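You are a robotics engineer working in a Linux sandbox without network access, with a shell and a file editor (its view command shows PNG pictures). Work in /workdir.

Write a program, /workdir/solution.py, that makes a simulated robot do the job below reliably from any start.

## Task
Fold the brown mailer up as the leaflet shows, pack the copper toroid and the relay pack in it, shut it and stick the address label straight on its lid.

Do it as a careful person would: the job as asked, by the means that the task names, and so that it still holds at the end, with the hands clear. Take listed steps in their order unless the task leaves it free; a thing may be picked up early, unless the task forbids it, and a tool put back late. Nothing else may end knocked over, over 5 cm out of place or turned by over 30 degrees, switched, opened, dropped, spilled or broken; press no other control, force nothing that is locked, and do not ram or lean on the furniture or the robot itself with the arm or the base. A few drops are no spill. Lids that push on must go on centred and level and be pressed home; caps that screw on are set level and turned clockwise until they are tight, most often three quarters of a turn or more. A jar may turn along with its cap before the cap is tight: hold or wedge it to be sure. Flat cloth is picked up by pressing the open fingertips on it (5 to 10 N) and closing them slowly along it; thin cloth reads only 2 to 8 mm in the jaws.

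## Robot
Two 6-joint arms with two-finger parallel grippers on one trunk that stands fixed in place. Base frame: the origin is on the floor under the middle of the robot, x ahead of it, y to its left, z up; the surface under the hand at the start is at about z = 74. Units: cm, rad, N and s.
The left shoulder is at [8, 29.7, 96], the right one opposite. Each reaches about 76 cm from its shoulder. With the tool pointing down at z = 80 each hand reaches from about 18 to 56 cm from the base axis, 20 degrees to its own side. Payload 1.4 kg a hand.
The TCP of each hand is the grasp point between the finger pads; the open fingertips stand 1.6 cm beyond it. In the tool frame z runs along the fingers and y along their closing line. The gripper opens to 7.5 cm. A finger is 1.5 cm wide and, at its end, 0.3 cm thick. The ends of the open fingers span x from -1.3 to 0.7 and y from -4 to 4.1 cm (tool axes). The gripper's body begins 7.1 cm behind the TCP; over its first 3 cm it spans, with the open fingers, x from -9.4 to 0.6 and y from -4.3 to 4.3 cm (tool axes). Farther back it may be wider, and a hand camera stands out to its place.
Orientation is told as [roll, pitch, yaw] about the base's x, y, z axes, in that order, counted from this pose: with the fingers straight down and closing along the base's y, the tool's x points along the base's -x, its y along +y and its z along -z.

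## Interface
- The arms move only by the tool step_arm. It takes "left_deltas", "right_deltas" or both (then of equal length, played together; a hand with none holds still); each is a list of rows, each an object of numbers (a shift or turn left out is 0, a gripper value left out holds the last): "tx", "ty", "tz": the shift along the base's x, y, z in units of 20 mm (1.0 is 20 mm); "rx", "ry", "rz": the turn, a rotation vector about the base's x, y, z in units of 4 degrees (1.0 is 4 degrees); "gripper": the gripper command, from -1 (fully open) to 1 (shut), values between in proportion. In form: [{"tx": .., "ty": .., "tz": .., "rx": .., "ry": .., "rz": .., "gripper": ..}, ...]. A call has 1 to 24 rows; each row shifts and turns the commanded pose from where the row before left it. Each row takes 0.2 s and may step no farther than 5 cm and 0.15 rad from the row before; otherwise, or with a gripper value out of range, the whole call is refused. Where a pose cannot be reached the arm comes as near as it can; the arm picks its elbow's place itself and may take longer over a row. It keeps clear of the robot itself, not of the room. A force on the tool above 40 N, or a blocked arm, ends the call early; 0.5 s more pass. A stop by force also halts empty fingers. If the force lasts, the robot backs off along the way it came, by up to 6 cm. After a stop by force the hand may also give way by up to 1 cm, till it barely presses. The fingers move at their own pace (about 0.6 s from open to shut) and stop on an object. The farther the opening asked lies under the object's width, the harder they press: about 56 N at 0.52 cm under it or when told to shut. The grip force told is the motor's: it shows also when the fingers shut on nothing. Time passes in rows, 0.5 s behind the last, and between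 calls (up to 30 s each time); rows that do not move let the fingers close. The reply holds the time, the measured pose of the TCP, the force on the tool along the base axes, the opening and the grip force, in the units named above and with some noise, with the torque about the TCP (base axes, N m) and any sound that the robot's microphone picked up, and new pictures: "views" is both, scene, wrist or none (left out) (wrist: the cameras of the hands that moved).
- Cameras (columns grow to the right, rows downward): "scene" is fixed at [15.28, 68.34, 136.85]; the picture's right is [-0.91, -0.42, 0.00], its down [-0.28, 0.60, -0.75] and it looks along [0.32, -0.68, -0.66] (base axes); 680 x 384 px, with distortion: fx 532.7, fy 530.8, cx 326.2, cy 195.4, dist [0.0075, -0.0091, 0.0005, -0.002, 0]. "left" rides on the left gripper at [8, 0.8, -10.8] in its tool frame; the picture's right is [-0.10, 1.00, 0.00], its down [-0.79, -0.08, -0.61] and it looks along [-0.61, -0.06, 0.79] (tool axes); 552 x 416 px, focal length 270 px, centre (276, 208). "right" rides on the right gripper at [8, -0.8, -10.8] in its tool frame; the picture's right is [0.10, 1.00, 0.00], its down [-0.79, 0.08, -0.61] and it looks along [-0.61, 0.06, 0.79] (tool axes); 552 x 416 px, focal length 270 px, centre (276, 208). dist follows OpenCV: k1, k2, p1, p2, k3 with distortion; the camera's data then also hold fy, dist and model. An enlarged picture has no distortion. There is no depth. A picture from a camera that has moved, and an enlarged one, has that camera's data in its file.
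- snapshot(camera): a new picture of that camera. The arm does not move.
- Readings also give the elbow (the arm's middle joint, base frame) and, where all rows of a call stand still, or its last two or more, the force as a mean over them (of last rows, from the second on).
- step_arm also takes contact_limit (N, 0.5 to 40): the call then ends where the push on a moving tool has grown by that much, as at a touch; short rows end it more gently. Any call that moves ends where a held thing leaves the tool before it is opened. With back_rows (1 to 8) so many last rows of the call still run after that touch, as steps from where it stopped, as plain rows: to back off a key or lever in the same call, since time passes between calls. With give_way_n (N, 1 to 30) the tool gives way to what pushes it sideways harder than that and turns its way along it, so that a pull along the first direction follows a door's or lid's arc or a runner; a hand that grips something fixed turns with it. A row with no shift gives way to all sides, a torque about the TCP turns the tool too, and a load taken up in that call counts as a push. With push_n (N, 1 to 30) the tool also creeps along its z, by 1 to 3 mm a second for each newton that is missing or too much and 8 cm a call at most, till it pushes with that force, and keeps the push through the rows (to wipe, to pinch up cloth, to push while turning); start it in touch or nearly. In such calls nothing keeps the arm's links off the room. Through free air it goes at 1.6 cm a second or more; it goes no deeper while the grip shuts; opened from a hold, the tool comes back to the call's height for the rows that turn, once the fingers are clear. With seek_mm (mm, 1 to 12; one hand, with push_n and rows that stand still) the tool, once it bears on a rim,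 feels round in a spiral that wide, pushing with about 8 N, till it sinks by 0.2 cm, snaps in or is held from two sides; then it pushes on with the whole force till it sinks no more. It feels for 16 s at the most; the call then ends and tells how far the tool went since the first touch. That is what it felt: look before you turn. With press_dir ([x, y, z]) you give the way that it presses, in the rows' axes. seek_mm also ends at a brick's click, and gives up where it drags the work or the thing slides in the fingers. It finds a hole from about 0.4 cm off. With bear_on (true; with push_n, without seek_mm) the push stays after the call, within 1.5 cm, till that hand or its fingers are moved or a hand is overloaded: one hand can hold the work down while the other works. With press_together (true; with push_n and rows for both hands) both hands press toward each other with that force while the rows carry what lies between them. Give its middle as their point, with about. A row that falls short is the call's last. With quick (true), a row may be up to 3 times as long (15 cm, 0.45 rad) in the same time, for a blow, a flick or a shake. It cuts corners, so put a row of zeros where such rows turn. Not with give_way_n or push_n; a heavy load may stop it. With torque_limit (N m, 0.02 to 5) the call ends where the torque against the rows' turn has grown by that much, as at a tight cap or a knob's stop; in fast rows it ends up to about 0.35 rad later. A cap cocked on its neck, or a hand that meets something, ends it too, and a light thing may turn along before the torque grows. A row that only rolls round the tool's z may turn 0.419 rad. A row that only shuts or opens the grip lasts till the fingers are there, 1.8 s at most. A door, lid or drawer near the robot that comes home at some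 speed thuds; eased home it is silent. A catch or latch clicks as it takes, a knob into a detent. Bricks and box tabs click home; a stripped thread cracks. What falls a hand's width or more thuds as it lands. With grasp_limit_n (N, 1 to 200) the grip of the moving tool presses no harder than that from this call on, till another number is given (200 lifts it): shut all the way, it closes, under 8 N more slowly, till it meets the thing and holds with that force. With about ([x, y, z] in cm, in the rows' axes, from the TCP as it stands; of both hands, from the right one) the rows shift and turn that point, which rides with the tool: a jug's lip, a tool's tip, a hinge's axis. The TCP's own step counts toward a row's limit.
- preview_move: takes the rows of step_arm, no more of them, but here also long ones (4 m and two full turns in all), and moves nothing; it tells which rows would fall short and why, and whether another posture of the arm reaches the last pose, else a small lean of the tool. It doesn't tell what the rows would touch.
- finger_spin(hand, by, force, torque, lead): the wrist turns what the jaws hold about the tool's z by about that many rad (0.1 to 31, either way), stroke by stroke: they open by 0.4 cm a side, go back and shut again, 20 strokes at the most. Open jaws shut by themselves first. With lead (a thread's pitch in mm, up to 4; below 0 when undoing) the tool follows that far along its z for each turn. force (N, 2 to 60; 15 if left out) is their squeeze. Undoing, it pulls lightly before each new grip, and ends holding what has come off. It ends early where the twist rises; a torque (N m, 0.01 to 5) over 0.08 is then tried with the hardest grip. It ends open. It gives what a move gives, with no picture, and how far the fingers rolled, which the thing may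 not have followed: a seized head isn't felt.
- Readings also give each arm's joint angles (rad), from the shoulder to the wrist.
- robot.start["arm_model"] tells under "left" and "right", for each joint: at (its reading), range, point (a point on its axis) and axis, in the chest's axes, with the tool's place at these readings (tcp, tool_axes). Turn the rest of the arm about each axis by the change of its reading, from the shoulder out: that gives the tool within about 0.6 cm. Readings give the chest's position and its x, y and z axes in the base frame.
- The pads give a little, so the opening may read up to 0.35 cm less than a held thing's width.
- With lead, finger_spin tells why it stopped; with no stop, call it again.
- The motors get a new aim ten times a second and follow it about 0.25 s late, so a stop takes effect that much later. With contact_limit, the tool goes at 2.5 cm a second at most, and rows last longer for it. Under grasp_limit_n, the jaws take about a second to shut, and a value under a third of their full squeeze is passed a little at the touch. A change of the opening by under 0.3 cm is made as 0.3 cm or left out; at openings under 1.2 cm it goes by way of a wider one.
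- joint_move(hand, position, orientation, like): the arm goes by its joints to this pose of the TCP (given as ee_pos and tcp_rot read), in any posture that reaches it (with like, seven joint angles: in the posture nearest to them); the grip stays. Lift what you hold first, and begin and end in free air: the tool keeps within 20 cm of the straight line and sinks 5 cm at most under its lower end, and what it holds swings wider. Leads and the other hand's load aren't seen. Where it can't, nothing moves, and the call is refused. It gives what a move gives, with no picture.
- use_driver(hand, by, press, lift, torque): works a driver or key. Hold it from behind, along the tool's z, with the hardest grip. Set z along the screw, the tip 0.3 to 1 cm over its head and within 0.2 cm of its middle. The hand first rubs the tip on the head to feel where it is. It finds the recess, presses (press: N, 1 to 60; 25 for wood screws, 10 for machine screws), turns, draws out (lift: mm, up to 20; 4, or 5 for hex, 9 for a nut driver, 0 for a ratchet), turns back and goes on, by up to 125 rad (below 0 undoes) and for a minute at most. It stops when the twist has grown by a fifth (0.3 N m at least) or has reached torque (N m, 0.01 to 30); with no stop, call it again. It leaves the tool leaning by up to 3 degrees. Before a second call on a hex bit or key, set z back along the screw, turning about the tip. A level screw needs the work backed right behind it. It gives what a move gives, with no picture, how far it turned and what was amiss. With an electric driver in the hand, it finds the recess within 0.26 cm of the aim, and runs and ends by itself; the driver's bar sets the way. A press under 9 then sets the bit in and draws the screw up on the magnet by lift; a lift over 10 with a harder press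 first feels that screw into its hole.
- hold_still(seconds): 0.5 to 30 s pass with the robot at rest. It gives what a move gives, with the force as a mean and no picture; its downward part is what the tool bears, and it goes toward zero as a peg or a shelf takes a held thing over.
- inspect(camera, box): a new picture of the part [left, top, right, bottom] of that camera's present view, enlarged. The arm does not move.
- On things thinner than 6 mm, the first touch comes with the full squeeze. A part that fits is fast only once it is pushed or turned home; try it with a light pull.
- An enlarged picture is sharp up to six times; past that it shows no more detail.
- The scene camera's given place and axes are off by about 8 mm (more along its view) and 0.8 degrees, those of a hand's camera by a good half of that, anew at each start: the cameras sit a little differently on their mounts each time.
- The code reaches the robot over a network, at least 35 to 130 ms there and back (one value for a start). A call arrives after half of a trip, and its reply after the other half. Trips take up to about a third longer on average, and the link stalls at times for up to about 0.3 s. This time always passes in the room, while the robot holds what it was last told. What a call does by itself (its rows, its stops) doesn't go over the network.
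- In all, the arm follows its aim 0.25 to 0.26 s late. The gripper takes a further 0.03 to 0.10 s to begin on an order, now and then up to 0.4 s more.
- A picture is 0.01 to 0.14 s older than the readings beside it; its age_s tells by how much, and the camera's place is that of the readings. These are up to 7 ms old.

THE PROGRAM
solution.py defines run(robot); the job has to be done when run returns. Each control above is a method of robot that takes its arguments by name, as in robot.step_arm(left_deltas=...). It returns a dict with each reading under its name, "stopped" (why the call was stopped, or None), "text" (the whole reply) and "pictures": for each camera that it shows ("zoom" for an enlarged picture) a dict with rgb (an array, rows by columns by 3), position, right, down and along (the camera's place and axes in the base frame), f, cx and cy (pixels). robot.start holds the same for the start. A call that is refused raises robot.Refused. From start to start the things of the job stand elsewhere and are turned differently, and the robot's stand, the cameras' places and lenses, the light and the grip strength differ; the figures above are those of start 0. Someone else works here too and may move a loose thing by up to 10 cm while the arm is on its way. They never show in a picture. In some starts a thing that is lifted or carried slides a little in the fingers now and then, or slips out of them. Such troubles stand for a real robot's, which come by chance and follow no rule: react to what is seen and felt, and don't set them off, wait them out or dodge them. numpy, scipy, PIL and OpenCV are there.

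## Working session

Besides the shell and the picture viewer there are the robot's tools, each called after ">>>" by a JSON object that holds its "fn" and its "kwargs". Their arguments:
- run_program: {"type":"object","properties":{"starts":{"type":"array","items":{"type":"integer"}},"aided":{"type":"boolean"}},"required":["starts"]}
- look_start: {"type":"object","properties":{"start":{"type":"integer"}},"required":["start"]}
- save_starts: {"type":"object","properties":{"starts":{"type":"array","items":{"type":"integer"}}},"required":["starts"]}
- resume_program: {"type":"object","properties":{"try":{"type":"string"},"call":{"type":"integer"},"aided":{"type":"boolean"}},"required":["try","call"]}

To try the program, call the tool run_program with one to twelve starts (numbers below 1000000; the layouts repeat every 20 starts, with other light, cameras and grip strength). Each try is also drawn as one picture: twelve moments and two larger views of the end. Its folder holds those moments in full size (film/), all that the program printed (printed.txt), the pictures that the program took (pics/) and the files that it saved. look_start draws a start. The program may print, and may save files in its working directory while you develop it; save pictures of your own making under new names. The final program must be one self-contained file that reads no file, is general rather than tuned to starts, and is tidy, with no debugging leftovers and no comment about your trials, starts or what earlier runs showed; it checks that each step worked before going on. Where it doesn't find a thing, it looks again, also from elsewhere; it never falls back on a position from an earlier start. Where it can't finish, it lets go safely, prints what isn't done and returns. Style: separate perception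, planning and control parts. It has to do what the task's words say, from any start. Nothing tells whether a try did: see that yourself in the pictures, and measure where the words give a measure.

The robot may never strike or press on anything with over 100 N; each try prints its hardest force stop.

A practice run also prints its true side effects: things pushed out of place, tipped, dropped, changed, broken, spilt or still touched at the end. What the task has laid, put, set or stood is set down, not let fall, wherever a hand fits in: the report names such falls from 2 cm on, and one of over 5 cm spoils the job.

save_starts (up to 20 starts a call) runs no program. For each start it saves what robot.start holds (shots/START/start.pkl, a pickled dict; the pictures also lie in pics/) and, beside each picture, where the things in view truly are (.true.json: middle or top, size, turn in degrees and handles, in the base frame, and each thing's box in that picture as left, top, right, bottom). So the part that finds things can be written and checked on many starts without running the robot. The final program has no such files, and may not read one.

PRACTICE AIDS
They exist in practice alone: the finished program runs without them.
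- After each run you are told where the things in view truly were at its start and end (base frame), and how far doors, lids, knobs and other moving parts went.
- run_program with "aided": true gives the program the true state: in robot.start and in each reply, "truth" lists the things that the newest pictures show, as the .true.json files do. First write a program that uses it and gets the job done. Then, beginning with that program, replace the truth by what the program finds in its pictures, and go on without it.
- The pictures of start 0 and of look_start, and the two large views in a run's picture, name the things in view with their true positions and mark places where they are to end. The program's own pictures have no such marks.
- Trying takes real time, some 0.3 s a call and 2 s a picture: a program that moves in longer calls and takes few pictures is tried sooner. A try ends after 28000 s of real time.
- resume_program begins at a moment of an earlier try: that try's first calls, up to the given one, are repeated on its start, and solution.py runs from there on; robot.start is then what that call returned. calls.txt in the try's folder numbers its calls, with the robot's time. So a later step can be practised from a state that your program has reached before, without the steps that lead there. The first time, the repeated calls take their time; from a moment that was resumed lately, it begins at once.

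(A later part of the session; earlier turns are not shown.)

```bash
cd /workdir; cat src/21_survey.py; grep -n "def back_wall_pushes" -A32 src/36_pushes.py
```

```text
# ---------------------------------------------------------------- perception: the table and what is on it

CELL = 0.5
TABLE_GRID = np.stack(np.meshgrid(np.arange(6, 86, CELL), np.arange(-62, 62, CELL), [TABLE_Z], indexing="ij"), -1)[:, :, 0]


def from_above(picture, image, height=0.0):
    """An image of the picture's size, laid out on the table's grid at a height above it; 0 where out of view."""
    points = TABLE_GRID + height * Z
    return sample(image.astype(np.float32), picture.project(points)) * (apply(inv(picture.pose), points)[..., 2] > 1)


def best_match(evidence, inside, around):
    """The level pose that puts one set of points on high evidence and another on low, and the difference (up to 2)."""
    half = int(np.linalg.norm(around[:, :2], axis=1).max() / CELL) + 2
    best = (-np.inf, None)
    for yaw in rad(np.arange(0, 360, 4)):
        kernel = np.zeros((2 * half + 1,) * 2, np.float32)
        for points, weight in ((inside, 1), (around, -1)):
            cells = np.rint(points[:, :2] @ rot(Z * yaw)[:2, :2].T / CELL).astype(int) + half
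            np.add.at(kernel, tuple(cells.T), weight / len(points))
        scores = cv2.filter2D(evidence.astype(np.float32), -1, kernel, borderType=cv2.BORDER_CONSTANT)
        if scores.max() > best[0]:
            best = (scores.max(), level(*TABLE_GRID[np.unravel_index(scores.argmax(), scores.shape)][:2], yaw))
    return best[1], best[0]


BLANK = mailer_points({})


def beside(points, near, far):
    """Points of a grid whose distance from the given ones lies in a range."""
    low, high = points.min(0) - far, points.max(0) + far
    grid = np.stack(np.meshgrid(np.arange(low[0], high[0], CELL), np.arange(low[1], high[1], CELL), [0.0]), -1).reshape(-1, 3)
    distance = cKDTree(points[:, :2]).query(grid[:, :2])[0]
    return grid[(distance > near) & (distance < far)]


def find_blank(pictures):
    """The flat blank's rough pose, or None."""
    votes = [from_above(picture, picture.colours.card * 1.0 - picture.colours.pale) for picture in pictures]
    frame, score = best_match(np.sum(votes, 0) / (np.abs(votes).sum(0) + 0.5), BLANK, beside(BLANK, 1, 4))
    return frame if score > 0.7 else None


class Item:
    """A thing to be packed: its name, its half sizes, the points of its hull and the name of its colour."""

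    def __init__(self, name, half, outline, colour):
        self.name, self.half, self.colour = name, vec(*half), colour
        self.hull = np.array([(x, y, z) for x, y in outline for z in (0, 2 * half[2])])
        self.round = half[0] == half[1]

    def block(self, frame):
        return Block(frame @ pose(self.half * Z), self.half)

    def sightings(self, picture, floor=TABLE_Z):
        """For each patch of the item's colour and size: the misfit in cm, and the pose on a level floor."""
        mask = getattr(picture.colours, self.colour).astype(np.uint8)
        scale = picture.f / np.linalg.norm(picture.on_level(picture.centre, floor) - picture.pose[:3, 3])
        count, labels = cv2.connectedComponents(cv2.dilate(mask, disc(min(0.35 * scale, 12))))
        directions = np.array([heading(angle)[:2] for angle in rad(np.arange(0, 360, 15))]).T
        found = []
        for index in np.flatnonzero(np.bincount((labels * mask).ravel(), minlength=count)[1:] > 25) + 1:
            pixels = np.argwhere((labels == index) & (mask > 0))[:, ::-1]
            middle = picture.on_level(pixels.mean(0), floor + self.half[2])
            depth = apply(inv(picture.pose), middle)[2]
            if not 5 < depth < 130 or not 0.5 < np.ptp(pixels, axis=0).max() * depth / picture.f / (2 * self.half[0]) < 2.2:
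                continue
            extent = (pixels @ directions).max(0)
            misses = lambda state: ((picture.project(apply(level(*state, floor), self.hull)) @ directions).max(0)
                                    - extent) * depth / picture.f
            fit = min((least_squares(misses, [*middle[:2], yaw], loss="soft_l1", f_scale=0.15)
                       for yaw in rad([0] if self.round else [0, 60, 120])), key=lambda fit: fit.cost)
            found.append((np.sqrt(np.mean(fit.fun ** 2)), level(*fit.x[:2], 0 if self.round else fit.x[2], floor)))
        return [(misfit, frame) for misfit, frame in found if misfit < 0.55]

    def find(self, pictures, likely):
        """The item's pose on which most of these pictures agree, among the likely places, or None."""
        seen = [(misfit, frame) for picture in pictures for misfit, frame in self.sightings(picture) if likely(frame[:3, 3])]
        support = lambda frame: sum(1 - misfit for misfit, other in seen if gap(frame, other)[0] < 3)
        return max(seen, key=lambda pair: support(pair[1]) - 3 * pair[0])[1] if seen else None

    def lies_in(self, picture, box):
        """Whether a picture from above shows a good part of the item's top within the open mailer."""
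        floor = patch((-8, 8), (-4.5, 4.5)) + 2 * self.half[2] * Z
        shown = sample(np.float32(getattr(picture.colours, self.colour)), picture.project(apply(box, floor))[None])
        return shown.sum() * (CELL / 2) ** 2 > 3


TOROID = Item("copper toroid", (2.3, 2.3, 0.85), [2.25 * heading(a)[:2] for a in rad(np.arange(0, 360, 15))], "copper")
RELAY = Item("relay pack", (3.3, 2.1, 0.85), [(x, y) for x in (-3.3, 3.3) for y in (-2.1, 2.1)], "purple")

# The label's frame: x along its long side, y from its free edge into the feeder.
LABEL_HALF, LABEL_HEIGHT = vec(4, 2.6, 0), 7.6


def patch(x_range, y_range):
    return np.array([(x, y, 0.0) for x in np.arange(*x_range, CELL / 2) for y in np.arange(*y_range, CELL / 2)])


def feeder_block(label):
    return Block(label @ pose((0, 5.7, -3.8)), (6, 5.9, 3.75))


def white_paper(picture, distance):
    """How bright the picture is, with fine print wiped out, for paper at this distance."""
    return cv2.morphologyEx(picture.smooth[..., 2], cv2.MORPH_CLOSE, disc(max(1, 0.3 * picture.f / distance)))


def find_label(pictures, edge):
    """The label's rough pose on its dark feeder beyond the table's near edge, or None."""
    sums = np.zeros((2, *TABLE_GRID.shape[:2]))
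    for picture in pictures:
        colours = picture.colours
        white = cv2.morphologyEx(colours.pale.astype(np.uint8), cv2.MORPH_CLOSE, disc(2))
        clear = ~own_gripper(picture)
        sums += [from_above(picture, image * clear, LABEL_HEIGHT) for image in (white * 1.0 - (colours.dark & (white == 0)), 1)]
    top = np.vstack([patch((-5.5, 5.5), (3.2, 9)), patch((-5.7, -4.5), (0.3, 3.2)), patch((4.5, 5.7), (0.3, 3.2))])
    evidence = sums[0] / (sums[1] + 0.3) * (TABLE_GRID[..., 0] > edge + 3)
    frame, score = best_match(evidence, patch((-3.6, 3.6), (-2.2, 2.2)), top)
    return raised(frame, LABEL_HEIGHT) if score > 0.9 else None


def own_gripper(picture):
    """Mask of what a hand's own fingers and body hide from its camera."""
    mask = np.zeros(picture.rgb.shape[:2], np.uint8)
    if picture.source != "scene":
        tool = picture.pose @ inv(picture.mount)
        finger = np.array([(x, y + picture.opening / 2, TIP + 0.4 - back) for back in (0, 3, 7.5)
                           for low, high, thickness in [finger_section(back)] for x in (low - 0.3, high) for y in (-0.3, thickness + 0.4)])
        body = np.array([(x, y, -6.3) for x in (-9.8, 0.9) for y in (-5.2, 5.2)] + [(-9.8, y, -10) for y in (-5.2, 5.2)])
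        for part in (finger, finger * [1, -1, 1], body):
            corners = np.clip(picture.project(apply(tool, part)), -3000, 3000).astype(np.int32)
            cv2.fillConvexPoly(mask, cv2.convexHull(corners), 1)
    return mask > 0


def fit_label(picture, frame, freedom=None):
    """Shifts and turns the label's pose within its plane until its edges lie on steps from white to a darker ground; returns
    the pose and the share of its outline that does. It is also free in its "range" from the camera, or in its "pitch"."""
    sight = frame[:3, 3] - picture.pose[:3, 3]
    image = np.log(white_paper(picture, np.linalg.norm(sight)))
    image[own_gripper(picture)] = np.nan
    sides = [(sign * out * LABEL_HALF + share * along * LABEL_HALF, sign * out) for out, along in ((X, Y), (Y, X))
             for sign in (-1, 1) for share in np.linspace(-0.9, 0.9, int(5 * LABEL_HALF @ along))]
    points, outward = map(np.array, zip(*sides))

    def moved(state):
        flat = frame @ level(*state[:3], 0)
        return flat @ turn_about(np.zeros(3), 2.5 * state[3] * X) if freedom == "pitch" else pose(sight * state[3]) @ flat

    def steps(state, apart):
        inner, outer = sample(image, picture.project(apply(moved(state), [points - apart * outward, points + apart * outward])), np.nan)
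        return np.clip(np.nan_to_num(inner - outer), -0.5, 0.5)

    def score(state, apart):
        return sum(steps(state, apart * share).mean() for share in (0.35, 0.7, 1))

    def climbed(state):
        for apart in (1.6, 0.8, 0.4, 0.2, 0.1, 0.05):
            ranges = (0, -1, 1) if freedom and apart < 0.5 else (0,)
            moves = [np.array(move) * [1, 1, 0.25, 0.2] * apart / 3 for move in itertools.product(*[(0, -1, 1)] * 3, ranges)]
            for _ in range(8):
                move = max(moves, key=lambda move: score(state + move, apart))
                state = state + move
                if not move.any():
                    break
        return state

    starts = (0, 0.15, 0.3) if freedom == "pitch" else (0,)
    state = max((climbed(vec(0, 0, 0, start)) for start in starts), key=lambda state: score(state, 0.2))
    return moved(state), np.mean(steps(state, 0.25) > 0.2)


class Table:
    """The table's near edge, and as obstacles the wall along its right side and whatever stands on its far half: all
    that was not seen to be bare."""

    FAR_HALF, STEEPNESS = 48, rad(68)

    def __init__(self, pictures, blank):
        self.bare = np.zeros(TABLE_GRID.shape[:2], bool)
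        away = cKDTree(apply(blank, BLANK)).query(TABLE_GRID, distance_upper_bound=5)[0]
        for picture in pictures:
            colours = picture.colours
            shade = cv2.GaussianBlur(np.log(colours.light), (0, 0), 0.8)
            busy = cv2.morphologyEx(shade, cv2.MORPH_GRADIENT, disc(2)) > 0.075
            plain = cv2.morphologyEx(np.uint8(from_above(picture, colours.pale & ~busy) > 0.99), cv2.MORPH_OPEN, disc(3))
            labels = cv2.connectedComponents(plain, connectivity=4)[1]
            self.bare |= np.isin(labels, np.setdiff1d(labels[away < 3], 0))
        nearest = np.where(self.bare & (away > 1), TABLE_GRID[..., 0], np.inf).min(0)[np.abs(TABLE_GRID[0, :, 1]) < 40]
        self.edge = np.percentile(nearest[np.isfinite(nearest)], 40)
        strip = np.stack(np.meshgrid(np.arange(28, 45, 2), np.arange(-84, -55, CELL), [TABLE_Z], indexing="ij"), -1)[:, :, 0]
        pale = np.max([sample(np.float32(p.colours.pale), p.project(strip)) for p in pictures if p.source == "right"], 0) > 0.9
        self.side = np.median(np.where(pale, strip[..., 1], -56).min(1))
        self.clear((away < 2) | (TABLE_GRID[..., 0] < self.FAR_HALF) | (np.abs(TABLE_GRID[..., 1]) > 50))

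    def clear(self, cells):
        """Counts these cells as bare."""
        self.bare |= cells
        labels = cv2.connectedComponents(np.uint8(self.bare), connectivity=4)[1]
        taken = cv2.morphologyEx(np.uint8(labels != labels[0, 0]), cv2.MORPH_OPEN, disc(3))
        outside, inside = (cv2.distanceTransform(mask, cv2.DIST_L2, 5) for mask in (1 - taken, taken))
        self.away = np.minimum(outside - inside, 200) * CELL

    def shows_bare(self, points):
        """Whether the bare table would be seen at these points of its plane."""
        return (points[..., 0] > self.edge + 1.5) & (np.abs(points[..., 1]) < 48) & (self.distance(points) > 1)

    def distance(self, points):
        cells = np.clip(np.rint((points[..., :2] - TABLE_GRID[0, 0, :2]) / CELL).astype(int), 0, np.array(self.away.shape) - 1)
        far = self.away[cells[..., 0], cells[..., 1]] * math.sin(self.STEEPNESS) + (points[..., 2] - TABLE_Z) * math.cos(self.STEEPNESS)
        return np.minimum(far, points[..., 1] - self.side - 1)
125:def back_wall_pushes(angles, end, hands=HANDS, hold=None):
126-    """The ways to lift the back wall over by the side edge of the tuck; a hold may be given that the other hand keeps."""
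127-    start = deg(angles["back"])
128-    for lean, back, turn in ((48, 20, 0), (48, 35, 0), (48, 28, 25), (48, 35, 25), (48, 42, 0), (40, 28, 0)):
129-        for hand in hands:
130-            s = SIDES[hand]
131-            stage = lambda wall, force, off=0.0: Stage(
132-                {"back": wall, "lid": 9 * force, "tuck": 2 * force}, (5.6 * s, 21),
133-                leaning(s * lean, np.interp(wall, [20, 80], [back, 0]), heading(rad(s * turn - 90))), force, off)
134-            stages = [stage(start, 0, np.interp(start, [7, 14], [0, 1.5]))]
135-            stages += [stage(wall, 0.9) for wall in np.linspace(start + 12, end, max(2, math.ceil((end - start) / 30)))]
136-            anchors = [(-u * s, v) for u, v in ((12, -2.5), (13.5, -2.5), (16.5, -2.5), (13.5, 1), (16.5, 2))]
137-            yield Push(hand, "tuck", {**angles, "tilt": 0.0}, stages, [stage(0.56 * end, 0, 0.8)],
138-                       among([hold]) if hold else pressing(OTHER[hand], anchors))
139-
140-
141-class BaseTilt:
142-    """Starts the crease of the flat back wall: one hand presses that wall down, the other tilts the base up by the front wall
143-    and then goes under the tuck. On the way down it draws the tuck out from under whatever stands behind it."""
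144-
145-    SET = 20  # degrees that the crease keeps
146-
147-    def __init__(self, grip, tilt, end):
148-        self.hand, self.grip, self.tilt, self.end = grip.hand, grip, tilt, end
149-        self.lowering = grip.lifting([24, 24, 24, 21, 18, 15, 12, 9, 6, 3, 0], [0.8, 1.6, 2.4, 2.4, 2.2, 1.8, 1.3, 0.8, 0.4, 0.1, 0])
150-        self.hold = self.push = None
151-
152-    def fits(self, room, frame, angles):
153-        holder, tilts = OTHER[self.hand], np.linspace(0, self.tilt, 4)
154-        stroke = [Step(self.grip.approach, self.grip.width)] + self.grip.lifting(tilts)
155-        held = [Step(self.grip.first, self.grip.width), Step(self.grip.tool, self.grip.width), Step(self.grip.tool, force=self.grip.force)]
156-        if not room.allows(self.hand, [step.within(frame) for step in stroke + held + self.lowering[2::2]], None):
157-            return False
```

```bash
cd /workdir; cat sub.py; cat src/00_head.py | head -70; cat vj.py
```

```text
def sub(f,a,b,n=1):
    s=open(f).read(); assert a in s,(f,a); open(f,'w').write(s.replace(a,b) if n==0 else s.replace(a,b,n))
def between(f,a,b,new):
    s=open(f).read(); i=s.index(a); j=s.index(b,i) if b else len(s); open(f,'w').write(s[:i]+new+s[j:])
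"""Folds a roll-end mailer, packs it, shuts it and labels it. Units: cm, rad, N, s."""
import collections
import contextlib
import copy
import functools
import itertools
import math
import re
import types

import cv2
import numpy as np
from scipy.ndimage import maximum_filter1d, minimum_filter1d
from scipy.optimize import least_squares
from scipy.sparse import csr_matrix
from scipy.sparse.csgraph import dijkstra
from scipy.spatial import cKDTree
from scipy.spatial.transform import Rotation

# ---------------------------------------------------------------- geometry

X, Y, Z = np.eye(3)
TOOL_DOWN = np.diag([-1.0, 1.0, -1.0])
TABLE_Z = 74.0
TIP = 1.6  # the fingertips stand this far beyond the TCP
HANDS = ("left", "right")
OTHER = {"left": "right", "right": "left"}
rad, deg = np.radians, np.degrees


class Trouble(Exception):
    """A step did not work out."""


def vec(*values):
    return np.array(values, float)


def unit(v):
    v = np.asarray(v, float)
    return v / np.linalg.norm(v)


def rot(rotvec):
    """Rotation matrix of a rotation vector."""
    return cv2.Rodrigues(np.asarray(rotvec, float))[0]


def rotvec(matrix):
    return Rotation.from_matrix(matrix).as_rotvec()


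def pose(position=(0, 0, 0), rotation=np.eye(3)):
    """Homogeneous transform."""
    t = np.eye(4)
    t[:3, :3] = rotation
    t[:3, 3] = position
    return t


def inv(t):
    return pose(-t[:3, :3].T @ t[:3, 3], t[:3, :3].T)


def apply(t, points):
    return np.asarray(points, float) @ t[:3, :3].T + t[:3, 3]


def turn_about(point, turn):
    """Transform that turns by a rotation vector about a point."""
# virtual job: planning only.  usage: vj.py try[:call] ...
exec(open('an33.py').read())
import re
def virtual(tr,n=None):
    fresh=n is None
    if n is None: n=int(re.search(r'TASK clearing call (\d+)',open('runs/%s/out.txt'%tr).read())[1])
    st,R,B,places=state(tr,n); log=[]; t0=time.time()
    class W:
        def __init__(s): s.places=places; s.label=st['label']; s.locked=set(st['locked']); s.inside=[]
        def observe(s,h=()): pass
        def forget_item(s,i): s.places.pop(i,None); R.things.pop(i.name,None)
        def contents(s): return s.inside
        def find_label_again(s): pass
        def label_on_lid(s): return 1
        def search_item(s,i): raise Trouble('search')
    w=W(); A=lambda n,a:B.expect(n,a,1)
    class Bn:
        def release(s,*a): pass
        def back_off(s): raise SystemError
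        def slide(s,p): B.put(p.path[-1],.1,.1); log.append('SW'[p.leans is p.WALL_LEANS]+'%s'%F(B.box).round().astype(int))
        def carry(s,p): B.put(p.path[-1],.1,.1); log.append('C%s'%F(B.box).round().astype(int))
        def pinch(s,p,a): A('front',22); log.append('pinch')
        def fold_over(s,p): A('front',80); log.append('fold')
        def tilt_base(s,p): A('back',64 if p.end>120 else 50); log.append('tilt%s%d/%d/%d'%(p.hand[0],p.end,p.tilt,deg(np.arccos(-p.grip.tool[2,2]))))
        def push(s,p,d=0):
            if 'ear' in p.panel: A(p.panel,90)
            else: A('back',40 if p.stages[-1].angles['back']==85 else 64 if deg(B.angles['back'])<58 else 83)
            log.append(''.join(x[0] for x in p.panel.split()))
        def swing(s,p,d): A(p.panel,55 if p.panel=='tuck' else 88); log.append(''.join(x[0] for x in p.panel.split()))
        def roll(s,p):
            for part in ("outer","top","inner","front ear","back ear"): A(f"{p.hand} {part}",89.5); w.locked.add(f"{p.hand} {part}")
            A('front',88); A('back',88); log.append('roll')
        def shut(s,p):
            for n in ('lid','tuck'): A(n,90)
            log.append('shut')
    class H:
        def transfer(s,i,planner,into):
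            p=planner(w.places[i]); log.append(('pack ' if into else 'park ')+i.name[0]+p.hand[0])
            if into: w.inside.append(i)
            else: w.places[i]=p.result; R.things[i.name]=i.block(p.result)
        def drag(s,i,planner):
            p=planner(w.places[i]); log.append('drag '+i.name[0]+p.hand[0]+str(F(p.result).round())); w.places[i]=p.result; R.things[i.name]=i.block(p.result)
        def peel(s,p): log.append('peel'+p.hand[0])
        def hover(s,p): return 1
        def lay(s,*a): pass
        def smooth(s,*a): pass
    j=Job.__new__(Job); j.belief,j.room,j.watcher,j.bench,j.handling=B,R,w,Bn(),H()
    j.unchecked=False; j.misses=0; j.front_was=-90; j.laying=None; j.__dict__.update(st['job']); j.layout=None
    if fresh: j.done-={'clearing'}
    else: j.layout=Layout.__new__(Layout); j.layout.verdicts={}; j.layout.__dict__.update(st['layout']); j.tries.clear()
    R.caution=0; log.append(str(F(B.box).round()))
    try:
        while (t:=j.next_task()) is not None:
            t1=time.time(); j.tries[t[0]]+=1; j.moving=[]; t[1]()
            if time.time()-t1>20: log.append('(%.0fs)'%(time.time()-t1))
            if j.tries[t[0]]>8: raise Trouble('loop')
        log.append('DONE')
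    except Trouble as e: log.append('!! %s: %s'%(t[0],e))
    print(tr,'L%d'%(int(tr.split('start')[1])%20),' '.join(log).replace('  ',' ').replace('[ ','['),'%.0fs'%(time.time()-t0),flush=True)
if __name__=='__main__':
  for a in sys.argv[1:]:
    virtual(*[int(x) if x.isdigit() else x for x in a.split(':')])
```

```bash
cd /workdir; cat src/45_watching.py; cat an94.py; cat an93.py
```

```text
# ---------------------------------------------------------------- control: looking

ITEMS = (RELAY, TOROID)


class Watcher:
    """Takes the cameras to where they are needed, and keeps track of where things are."""

    def __init__(self, rig):
        self.rig, self.belief, self.room, self.arms = rig, rig.belief, rig.room, rig.arms
        self.scene = Picture(rig.robot.start["pictures"]["scene"], "scene")
        self.places, self.label, self.locked = {}, None, set()

    @property
    def table(self):
        return self.room.things["table"]

    def note_item(self, item, frame):
        self.places[item], self.room.things[item.name] = frame, item.block(frame)

    def forget_item(self, item):
        self.places.pop(item, None)
        self.room.things.pop(item.name, None)

    def note_label(self, frame):
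        self.label, self.room.things["feeder"] = frame, feeder_block(frame)

    def pictures(self, *hands):
        for hand in hands:
            self.belief.hand_moved(hand)
        return [self.rig.picture(hand) for hand in hands]

    def close_up(self, source, points):
        """An enlarged picture of the part of a camera's view that holds these points, or None if they are outside it."""
        view = self.scene if source == "scene" else self.rig.wrap_picture(self.rig.robot.start["pictures"][source], source)
        self.belief.place_camera(view)
        pixels = view.project(points)
        half = view.size / 2 * np.clip((np.ptp(pixels, axis=0) / view.size).max(), 0.17, 1)
        middle = (pixels.min(0) + pixels.max(0)) / 2
        if np.any(np.abs(middle - view.size / 2) > view.size / 2):
            return None
        middle = np.clip(middle, half, view.size - half)
        return self.rig.picture(source, np.r_[middle - half, middle + half])

    def tour(self, shift):
        """Pictures of the whole table from both hands."""
        pictures = []
        for poses in survey_poses(shift):
            self.rig.travel(dict.fromkeys(HANDS, 0), **poses)
            pictures += self.pictures(*HANDS)
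        return pictures

    def on_table(self, point):
        return self.table.edge < point[0] < 80 and abs(point[1]) < 55

    def find_mounts(self):
        """Learns where each camera sits on its hand from the fingertips, as two close-ups with different grounds show them."""
        seen = {hand: [] for hand in HANDS}
        for poses in itertools.chain(survey_poses(4), survey_poses(0), [{hand: rest_pose(hand) for hand in HANDS}]):
            self.rig.travel(dict.fromkeys(seen, OPEN), **poses)
            for hand in list(seen):
                arm = self.arms[hand]
                mount = find_fingertips(self.rig.picture(hand, [156, 115, 396, 245]), arm.mount) if arm.opening > OPEN - 0.1 else None
                if mount is not None and any(gap(mount, other)[0] < 0.12 for other in seen[hand]):
                    arm.mount = mount
                    del seen[hand]
                elif mount is not None:
                    seen[hand].append(mount)
            if not seen:
                break

    def survey(self):
        """Finds the flat blank, the table's bounds, the items and the label."""
        for shift in (0, 4, 2, 6):
            self.belief.forget()
            self.room.things.clear()
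            seen = self.tour(shift)
            pictures = [self.rig.picture("scene")] + seen
            if not fit_blank(self.belief, pictures):
                continue
            self.room.things["table"] = Table(seen, self.belief.box)
            label, frames = find_label(seen, self.table.edge), [item.find(pictures, self.on_table) for item in ITEMS]
            if any(frame is None for frame in frames + [label]) or out_of_place(self.belief, seen, self.table):
                continue
            self.note_label(label)
            for item, frame in zip(ITEMS, frames):
                self.note_item(item, frame)
            self.table.clear(np.min([thing.distance(TABLE_GRID) for thing in self.room.without("table").things.values()], 0) < 3)
            return
        raise Trouble("the things of the job were not all found")

    def calibrate(self):
        """Learns the arms' errors from varied views of the flat blank."""
        middle = np.clip(self.belief.box[:3, 3], [34, -8, TABLE_Z], [42, 8, TABLE_Z])
        for hand in HANDS:
            for tool in calibration_poses(self.room, hand, middle):
                self.visit(hand, tool)
                self.look(hand)

    def look(self, *hands, hinges=()):
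        """Refines the mailer's pose from where these hands are; the named hinges may stand at any angle."""
        pictures, before = self.pictures(*hands), self.belief.copy()
        reassess(self.belief, pictures, hinges, self.table)
        if out_of_place(self.belief, pictures, self.table):
            self.belief.take_over(before)
            raise Trouble("the mailer is not where it was")

    def overview(self):
        """Pictures of the whole mailer: from both hands, and from the scene camera if it has it in view."""
        self.rig.travel(dict.fromkeys(HANDS, 0), **vantages(self.room, self.belief.box, self.belief.angles))
        points = apply(self.belief.box, mailer_points(self.belief.angles))
        scene = self.close_up("scene", np.vstack([points + 5 * way for way in (X, -X, Y, -Y, Z)]))
        return self.pictures(*HANDS) + ([] if scene is None else [scene])

    def observe(self, hinges=()):
        """Measures the mailer anew, when these of its hinges may have come to any angle."""
        free = [name for name in HINGES if name not in self.locked]
        self.belief.loosen([self.belief.hinge(name) for name in free], rad(1.5))
        self.belief.nudged(0.15, 0.7)
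        pictures, before = self.overview(), self.belief.copy()
        reassess(self.belief, pictures, [name for name in free if name in hinges], self.table)
        flat = all(angle < rad(30) for angle in before.angles.values())
        for search in ([], free, free):
            if not out_of_place(self.belief, pictures[:2], self.table):
                break
            self.belief.take_over(before)
            self.belief.nudged(1, 4)
            if flat and search and (frame := find_blank(pictures := self.tour(0))) is not None:
                self.belief.put(frame, 2, 6)
            relocate(self.belief, pictures[:2])
            pictures = self.overview()
            reassess(self.belief, pictures, [name for name in free if name in hinges or name in search], self.table)
        if out_of_place(self.belief, pictures[:2], self.table):
            raise Trouble("the mailer was not found again")
        for item, place in list(self.places.items()):
            frame = item.find(pictures, lambda point: np.linalg.norm(point - place[:3, 3]) < 13)
            if frame is not None and gap(frame, place)[0] > 2:
                self.note_item(item, frame)

    def sight_item(self, item, hand):
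        """Whether a hand's camera shows an item near its noted place; notes the new one."""
        place = self.places[item][:3, 3]
        frame = item.find(self.pictures(hand), lambda point: np.linalg.norm(point - place) < 13)
        if frame is not None:
            self.note_item(item, frame)
        return frame is not None

    def search_item(self, item):
        """Looks all over the table for an item."""
        self.forget_item(item)
        for shift in (0, 4):
            frame = item.find(self.tour(shift) + [self.rig.picture("scene")], self.on_table)
            if frame is not None:
                return self.note_item(item, frame)
        raise Trouble(f"the {item.name} was not found")

    def vantage(self, hand, frame, bearings, elevations, distances):
        """A pose from which a hand sees a frame's origin; the bearings count from its x."""
        card = apply(self.belief.box, mailer_points(self.belief.angles))
        return vantage(self.room, hand, frame[:3, 3], yaw_of(frame) + rad(np.array(bearings)), elevations, distances, card)

    def visit(self, hand, tool):
        self.rig.travel({hand: 0}, **{hand: tool, OTHER[hand]: rest_pose(OTHER[hand])})

    def over_lid(self, hand):
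        return self.vantage(hand, self.belief.box @ LABEL_PLACE, 90 - SIDES[hand] * vec(90, 105, 75, 120, 140), (50, 42, 58), (26, 30))

    def visit_any(self, vantage):
        """Takes the hand that has the more room for it to its vantage; returns that hand."""
        tools = {hand: vantage(hand) for hand in HANDS}
        hand = max(HANDS, key=lambda hand: min(1.4, self.room.leeway(hand, self.room.postures(hand, tools[hand], OPEN))))
        self.visit(hand, tools[hand])
        return hand

    def contents(self):
        """The items that are seen to lie in the open mailer."""
        hand = self.visit_any(lambda hand: self.vantage(hand, self.belief.box, SIDES[hand] * vec(20, 0, 40, 60, 90) - 90, (72, 66, 60), (30, 27)))
        picture, = self.pictures(hand)
        return [item for item in ITEMS if item.lies_in(picture, self.belief.box)]

    def label_on_lid(self):
        """The label's pose on the lid, or None if it is not seen there."""
        hand = self.visit_any(self.over_lid)
        self.look(hand)
        return self.sight_label(hand, self.belief.box @ LABEL_PLACE)

    def sight_label(self, hand, frame, freedom=None, least=0.6):
        """The label's pose as a hand's camera shows it near a frame, or None if less than a share of its outline is seen."""
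        picture = self.close_up(hand, apply(frame, 2 * LABEL_HALF * np.array([X, -X, Y, -Y])))
        found, share = (None, 0) if picture is None else fit_label(picture, frame, freedom)
        return found if share > least else None

    def find_label_again(self):
        """Measures the label on its feeder from nearby; if it is not there, looks all over the table."""
        for shift in (None, 0, 4):
            label = self.label if shift is None else find_label(self.tour(shift), self.table.edge)
            if label is not None:
                self.note_label(label)
                self.visit("right", self.vantage("right", label, (-90, -65, -115, -40, -140, 0, 180), (55, 65, 45), (25, 29)))
                label = self.sight_label("right", label)
                if label is not None:
                    return self.note_label(label)
        raise Trouble("the label was not found")
__name__='x'
exec(open('an93.py').read())
import re
fs={}
for f in sorted(glob.glob('runs/13[0-9]_*/k*_survey.pkl')): fs[int(re.search(r'start(\d+)',f)[1])]=f
rows=[];ims=[]
for s,f in sorted(fs.items(),key=lambda kv:(kv[0]%20,kv[0])):
    P,B,T=pics_of(f); P=[p for p in P if p.source!='scene'][-6:]
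    if 'leaflet' not in T or len(P)<6 or 'address label' not in T: continue
    tb=Table(P,B.box); t=T['leaflet']; fr=level(*t['centre'][:2],rad(t['yaw']))
    things=[feeder_block(level(*T['address label']['centre'][:2],rad(T['address label']['yaw']))@pose(Z*7.6))]+[i.block(level(*T[i.name]['centre'][:2],rad(T[i.name]['yaw']))) for i in ITEMS if i.name in T]
    tb.clear(np.min([th.distance(TABLE_GRID) for th in things],0)<3)
    foot=min((apply(fr,[(u,v*9.65,0) for u in np.arange(-20,21,2)]) for v in(-1,1)),key=lambda p:p[:,0].mean())
    d=tb.distance(foot)/math.sin(tb.STEEPNESS)
    G=TABLE_GRID; loc=apply(inv(fr),G); free=(G[...,0]<64)&(np.abs(G[...,1])<45)&(G[...,0]>20)&((np.abs(loc[...,0])>26)|(np.abs(loc[...,1])>13)&(G[...,0]<t['centre'][0]))
    rows.append('%d:%.0f[%.1f %.1f %.1f]%d'%(s,foot[:,0].mean(),d.min(),np.median(d),d.max(),np.sum(free&(tb.distance(G)<0))/4))
    if s in [int(a) for a in sys.argv[1:]]:
        R=types.SimpleNamespace(things={'table':tb,**dict(enumerate(things))}); im=mapof(R,{},[B.box],lab=str(s))
        for p in foot: cv2.circle(im,(int((62-p[1])*6),int((86-p[0])*6)),2,(0,255,0),-1)
        ims.append(im)
print(' '.join(rows))
if ims: cv2.imwrite('v/a.jpg',np.vstack([np.hstack(ims[i:i+2]) for i in range(0,len(ims),2)]))
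exec(open('an33.py').read())
def mapof(R,places,frames=(),name=None,lab=''):
    tb=R.things['table']; G=TABLE_GRID
    d=np.min([t.distance(G+Z*1.0) for t in R.things.values()],0); d2=tb.distance(G+Z*12)
    im=np.full(d.shape+(3,),255,np.uint8); im[d2<0.3]=(200,200,255); im[d<0.3]=(90,90,90); im[G[...,0]<tb.edge]=(255,220,220)
    im=cv2.resize(np.ascontiguousarray(im[::-1,::-1]),None,fx=3,fy=3,interpolation=cv2.INTER_NEAREST)
    px=lambda p:np.stack([(62-p[...,1])/CELL*3,(86-p[...,0])/CELL*3],-1).astype('i4')
    for f,c in zip(frames,[(0,0,255),(0,160,0),(255,0,0),(0,160,160)]):
        for n in PANELS: cv2.polylines(im,[px(apply(f,PANELS[n][3]))],True,c,1)
    for x in range(10,86,10): cv2.putText(im,str(x),(0,int(px(vec(x,0,0))[1])),0,.4,(0,0,0))
    for y in range(-60,61,10): cv2.putText(im,str(y),(int(px(vec(0,y,0))[0])-8,im.shape[0]-3),0,.4,(0,0,0))
    cv2.putText(im,lab,(40,15),0,.5,(0,0,255))
    if name: cv2.imwrite(name,im)
    return im
if __name__=='__main__':
    ims=[]
    for s in (160,164,179,170):
        tr='139_start%d'%s; n=int(sorted(glob.glob('runs/%s/cp*.pkl'%tr))[1][-7:-4]); st,R,B,pl=state(tr,n); ims.append(mapof(R,pl,[B.box],lab=tr))
    cv2.imwrite('v/a.jpg',np.vstack([np.hstack(ims[:2]),np.hstack(ims[2:])]))
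```

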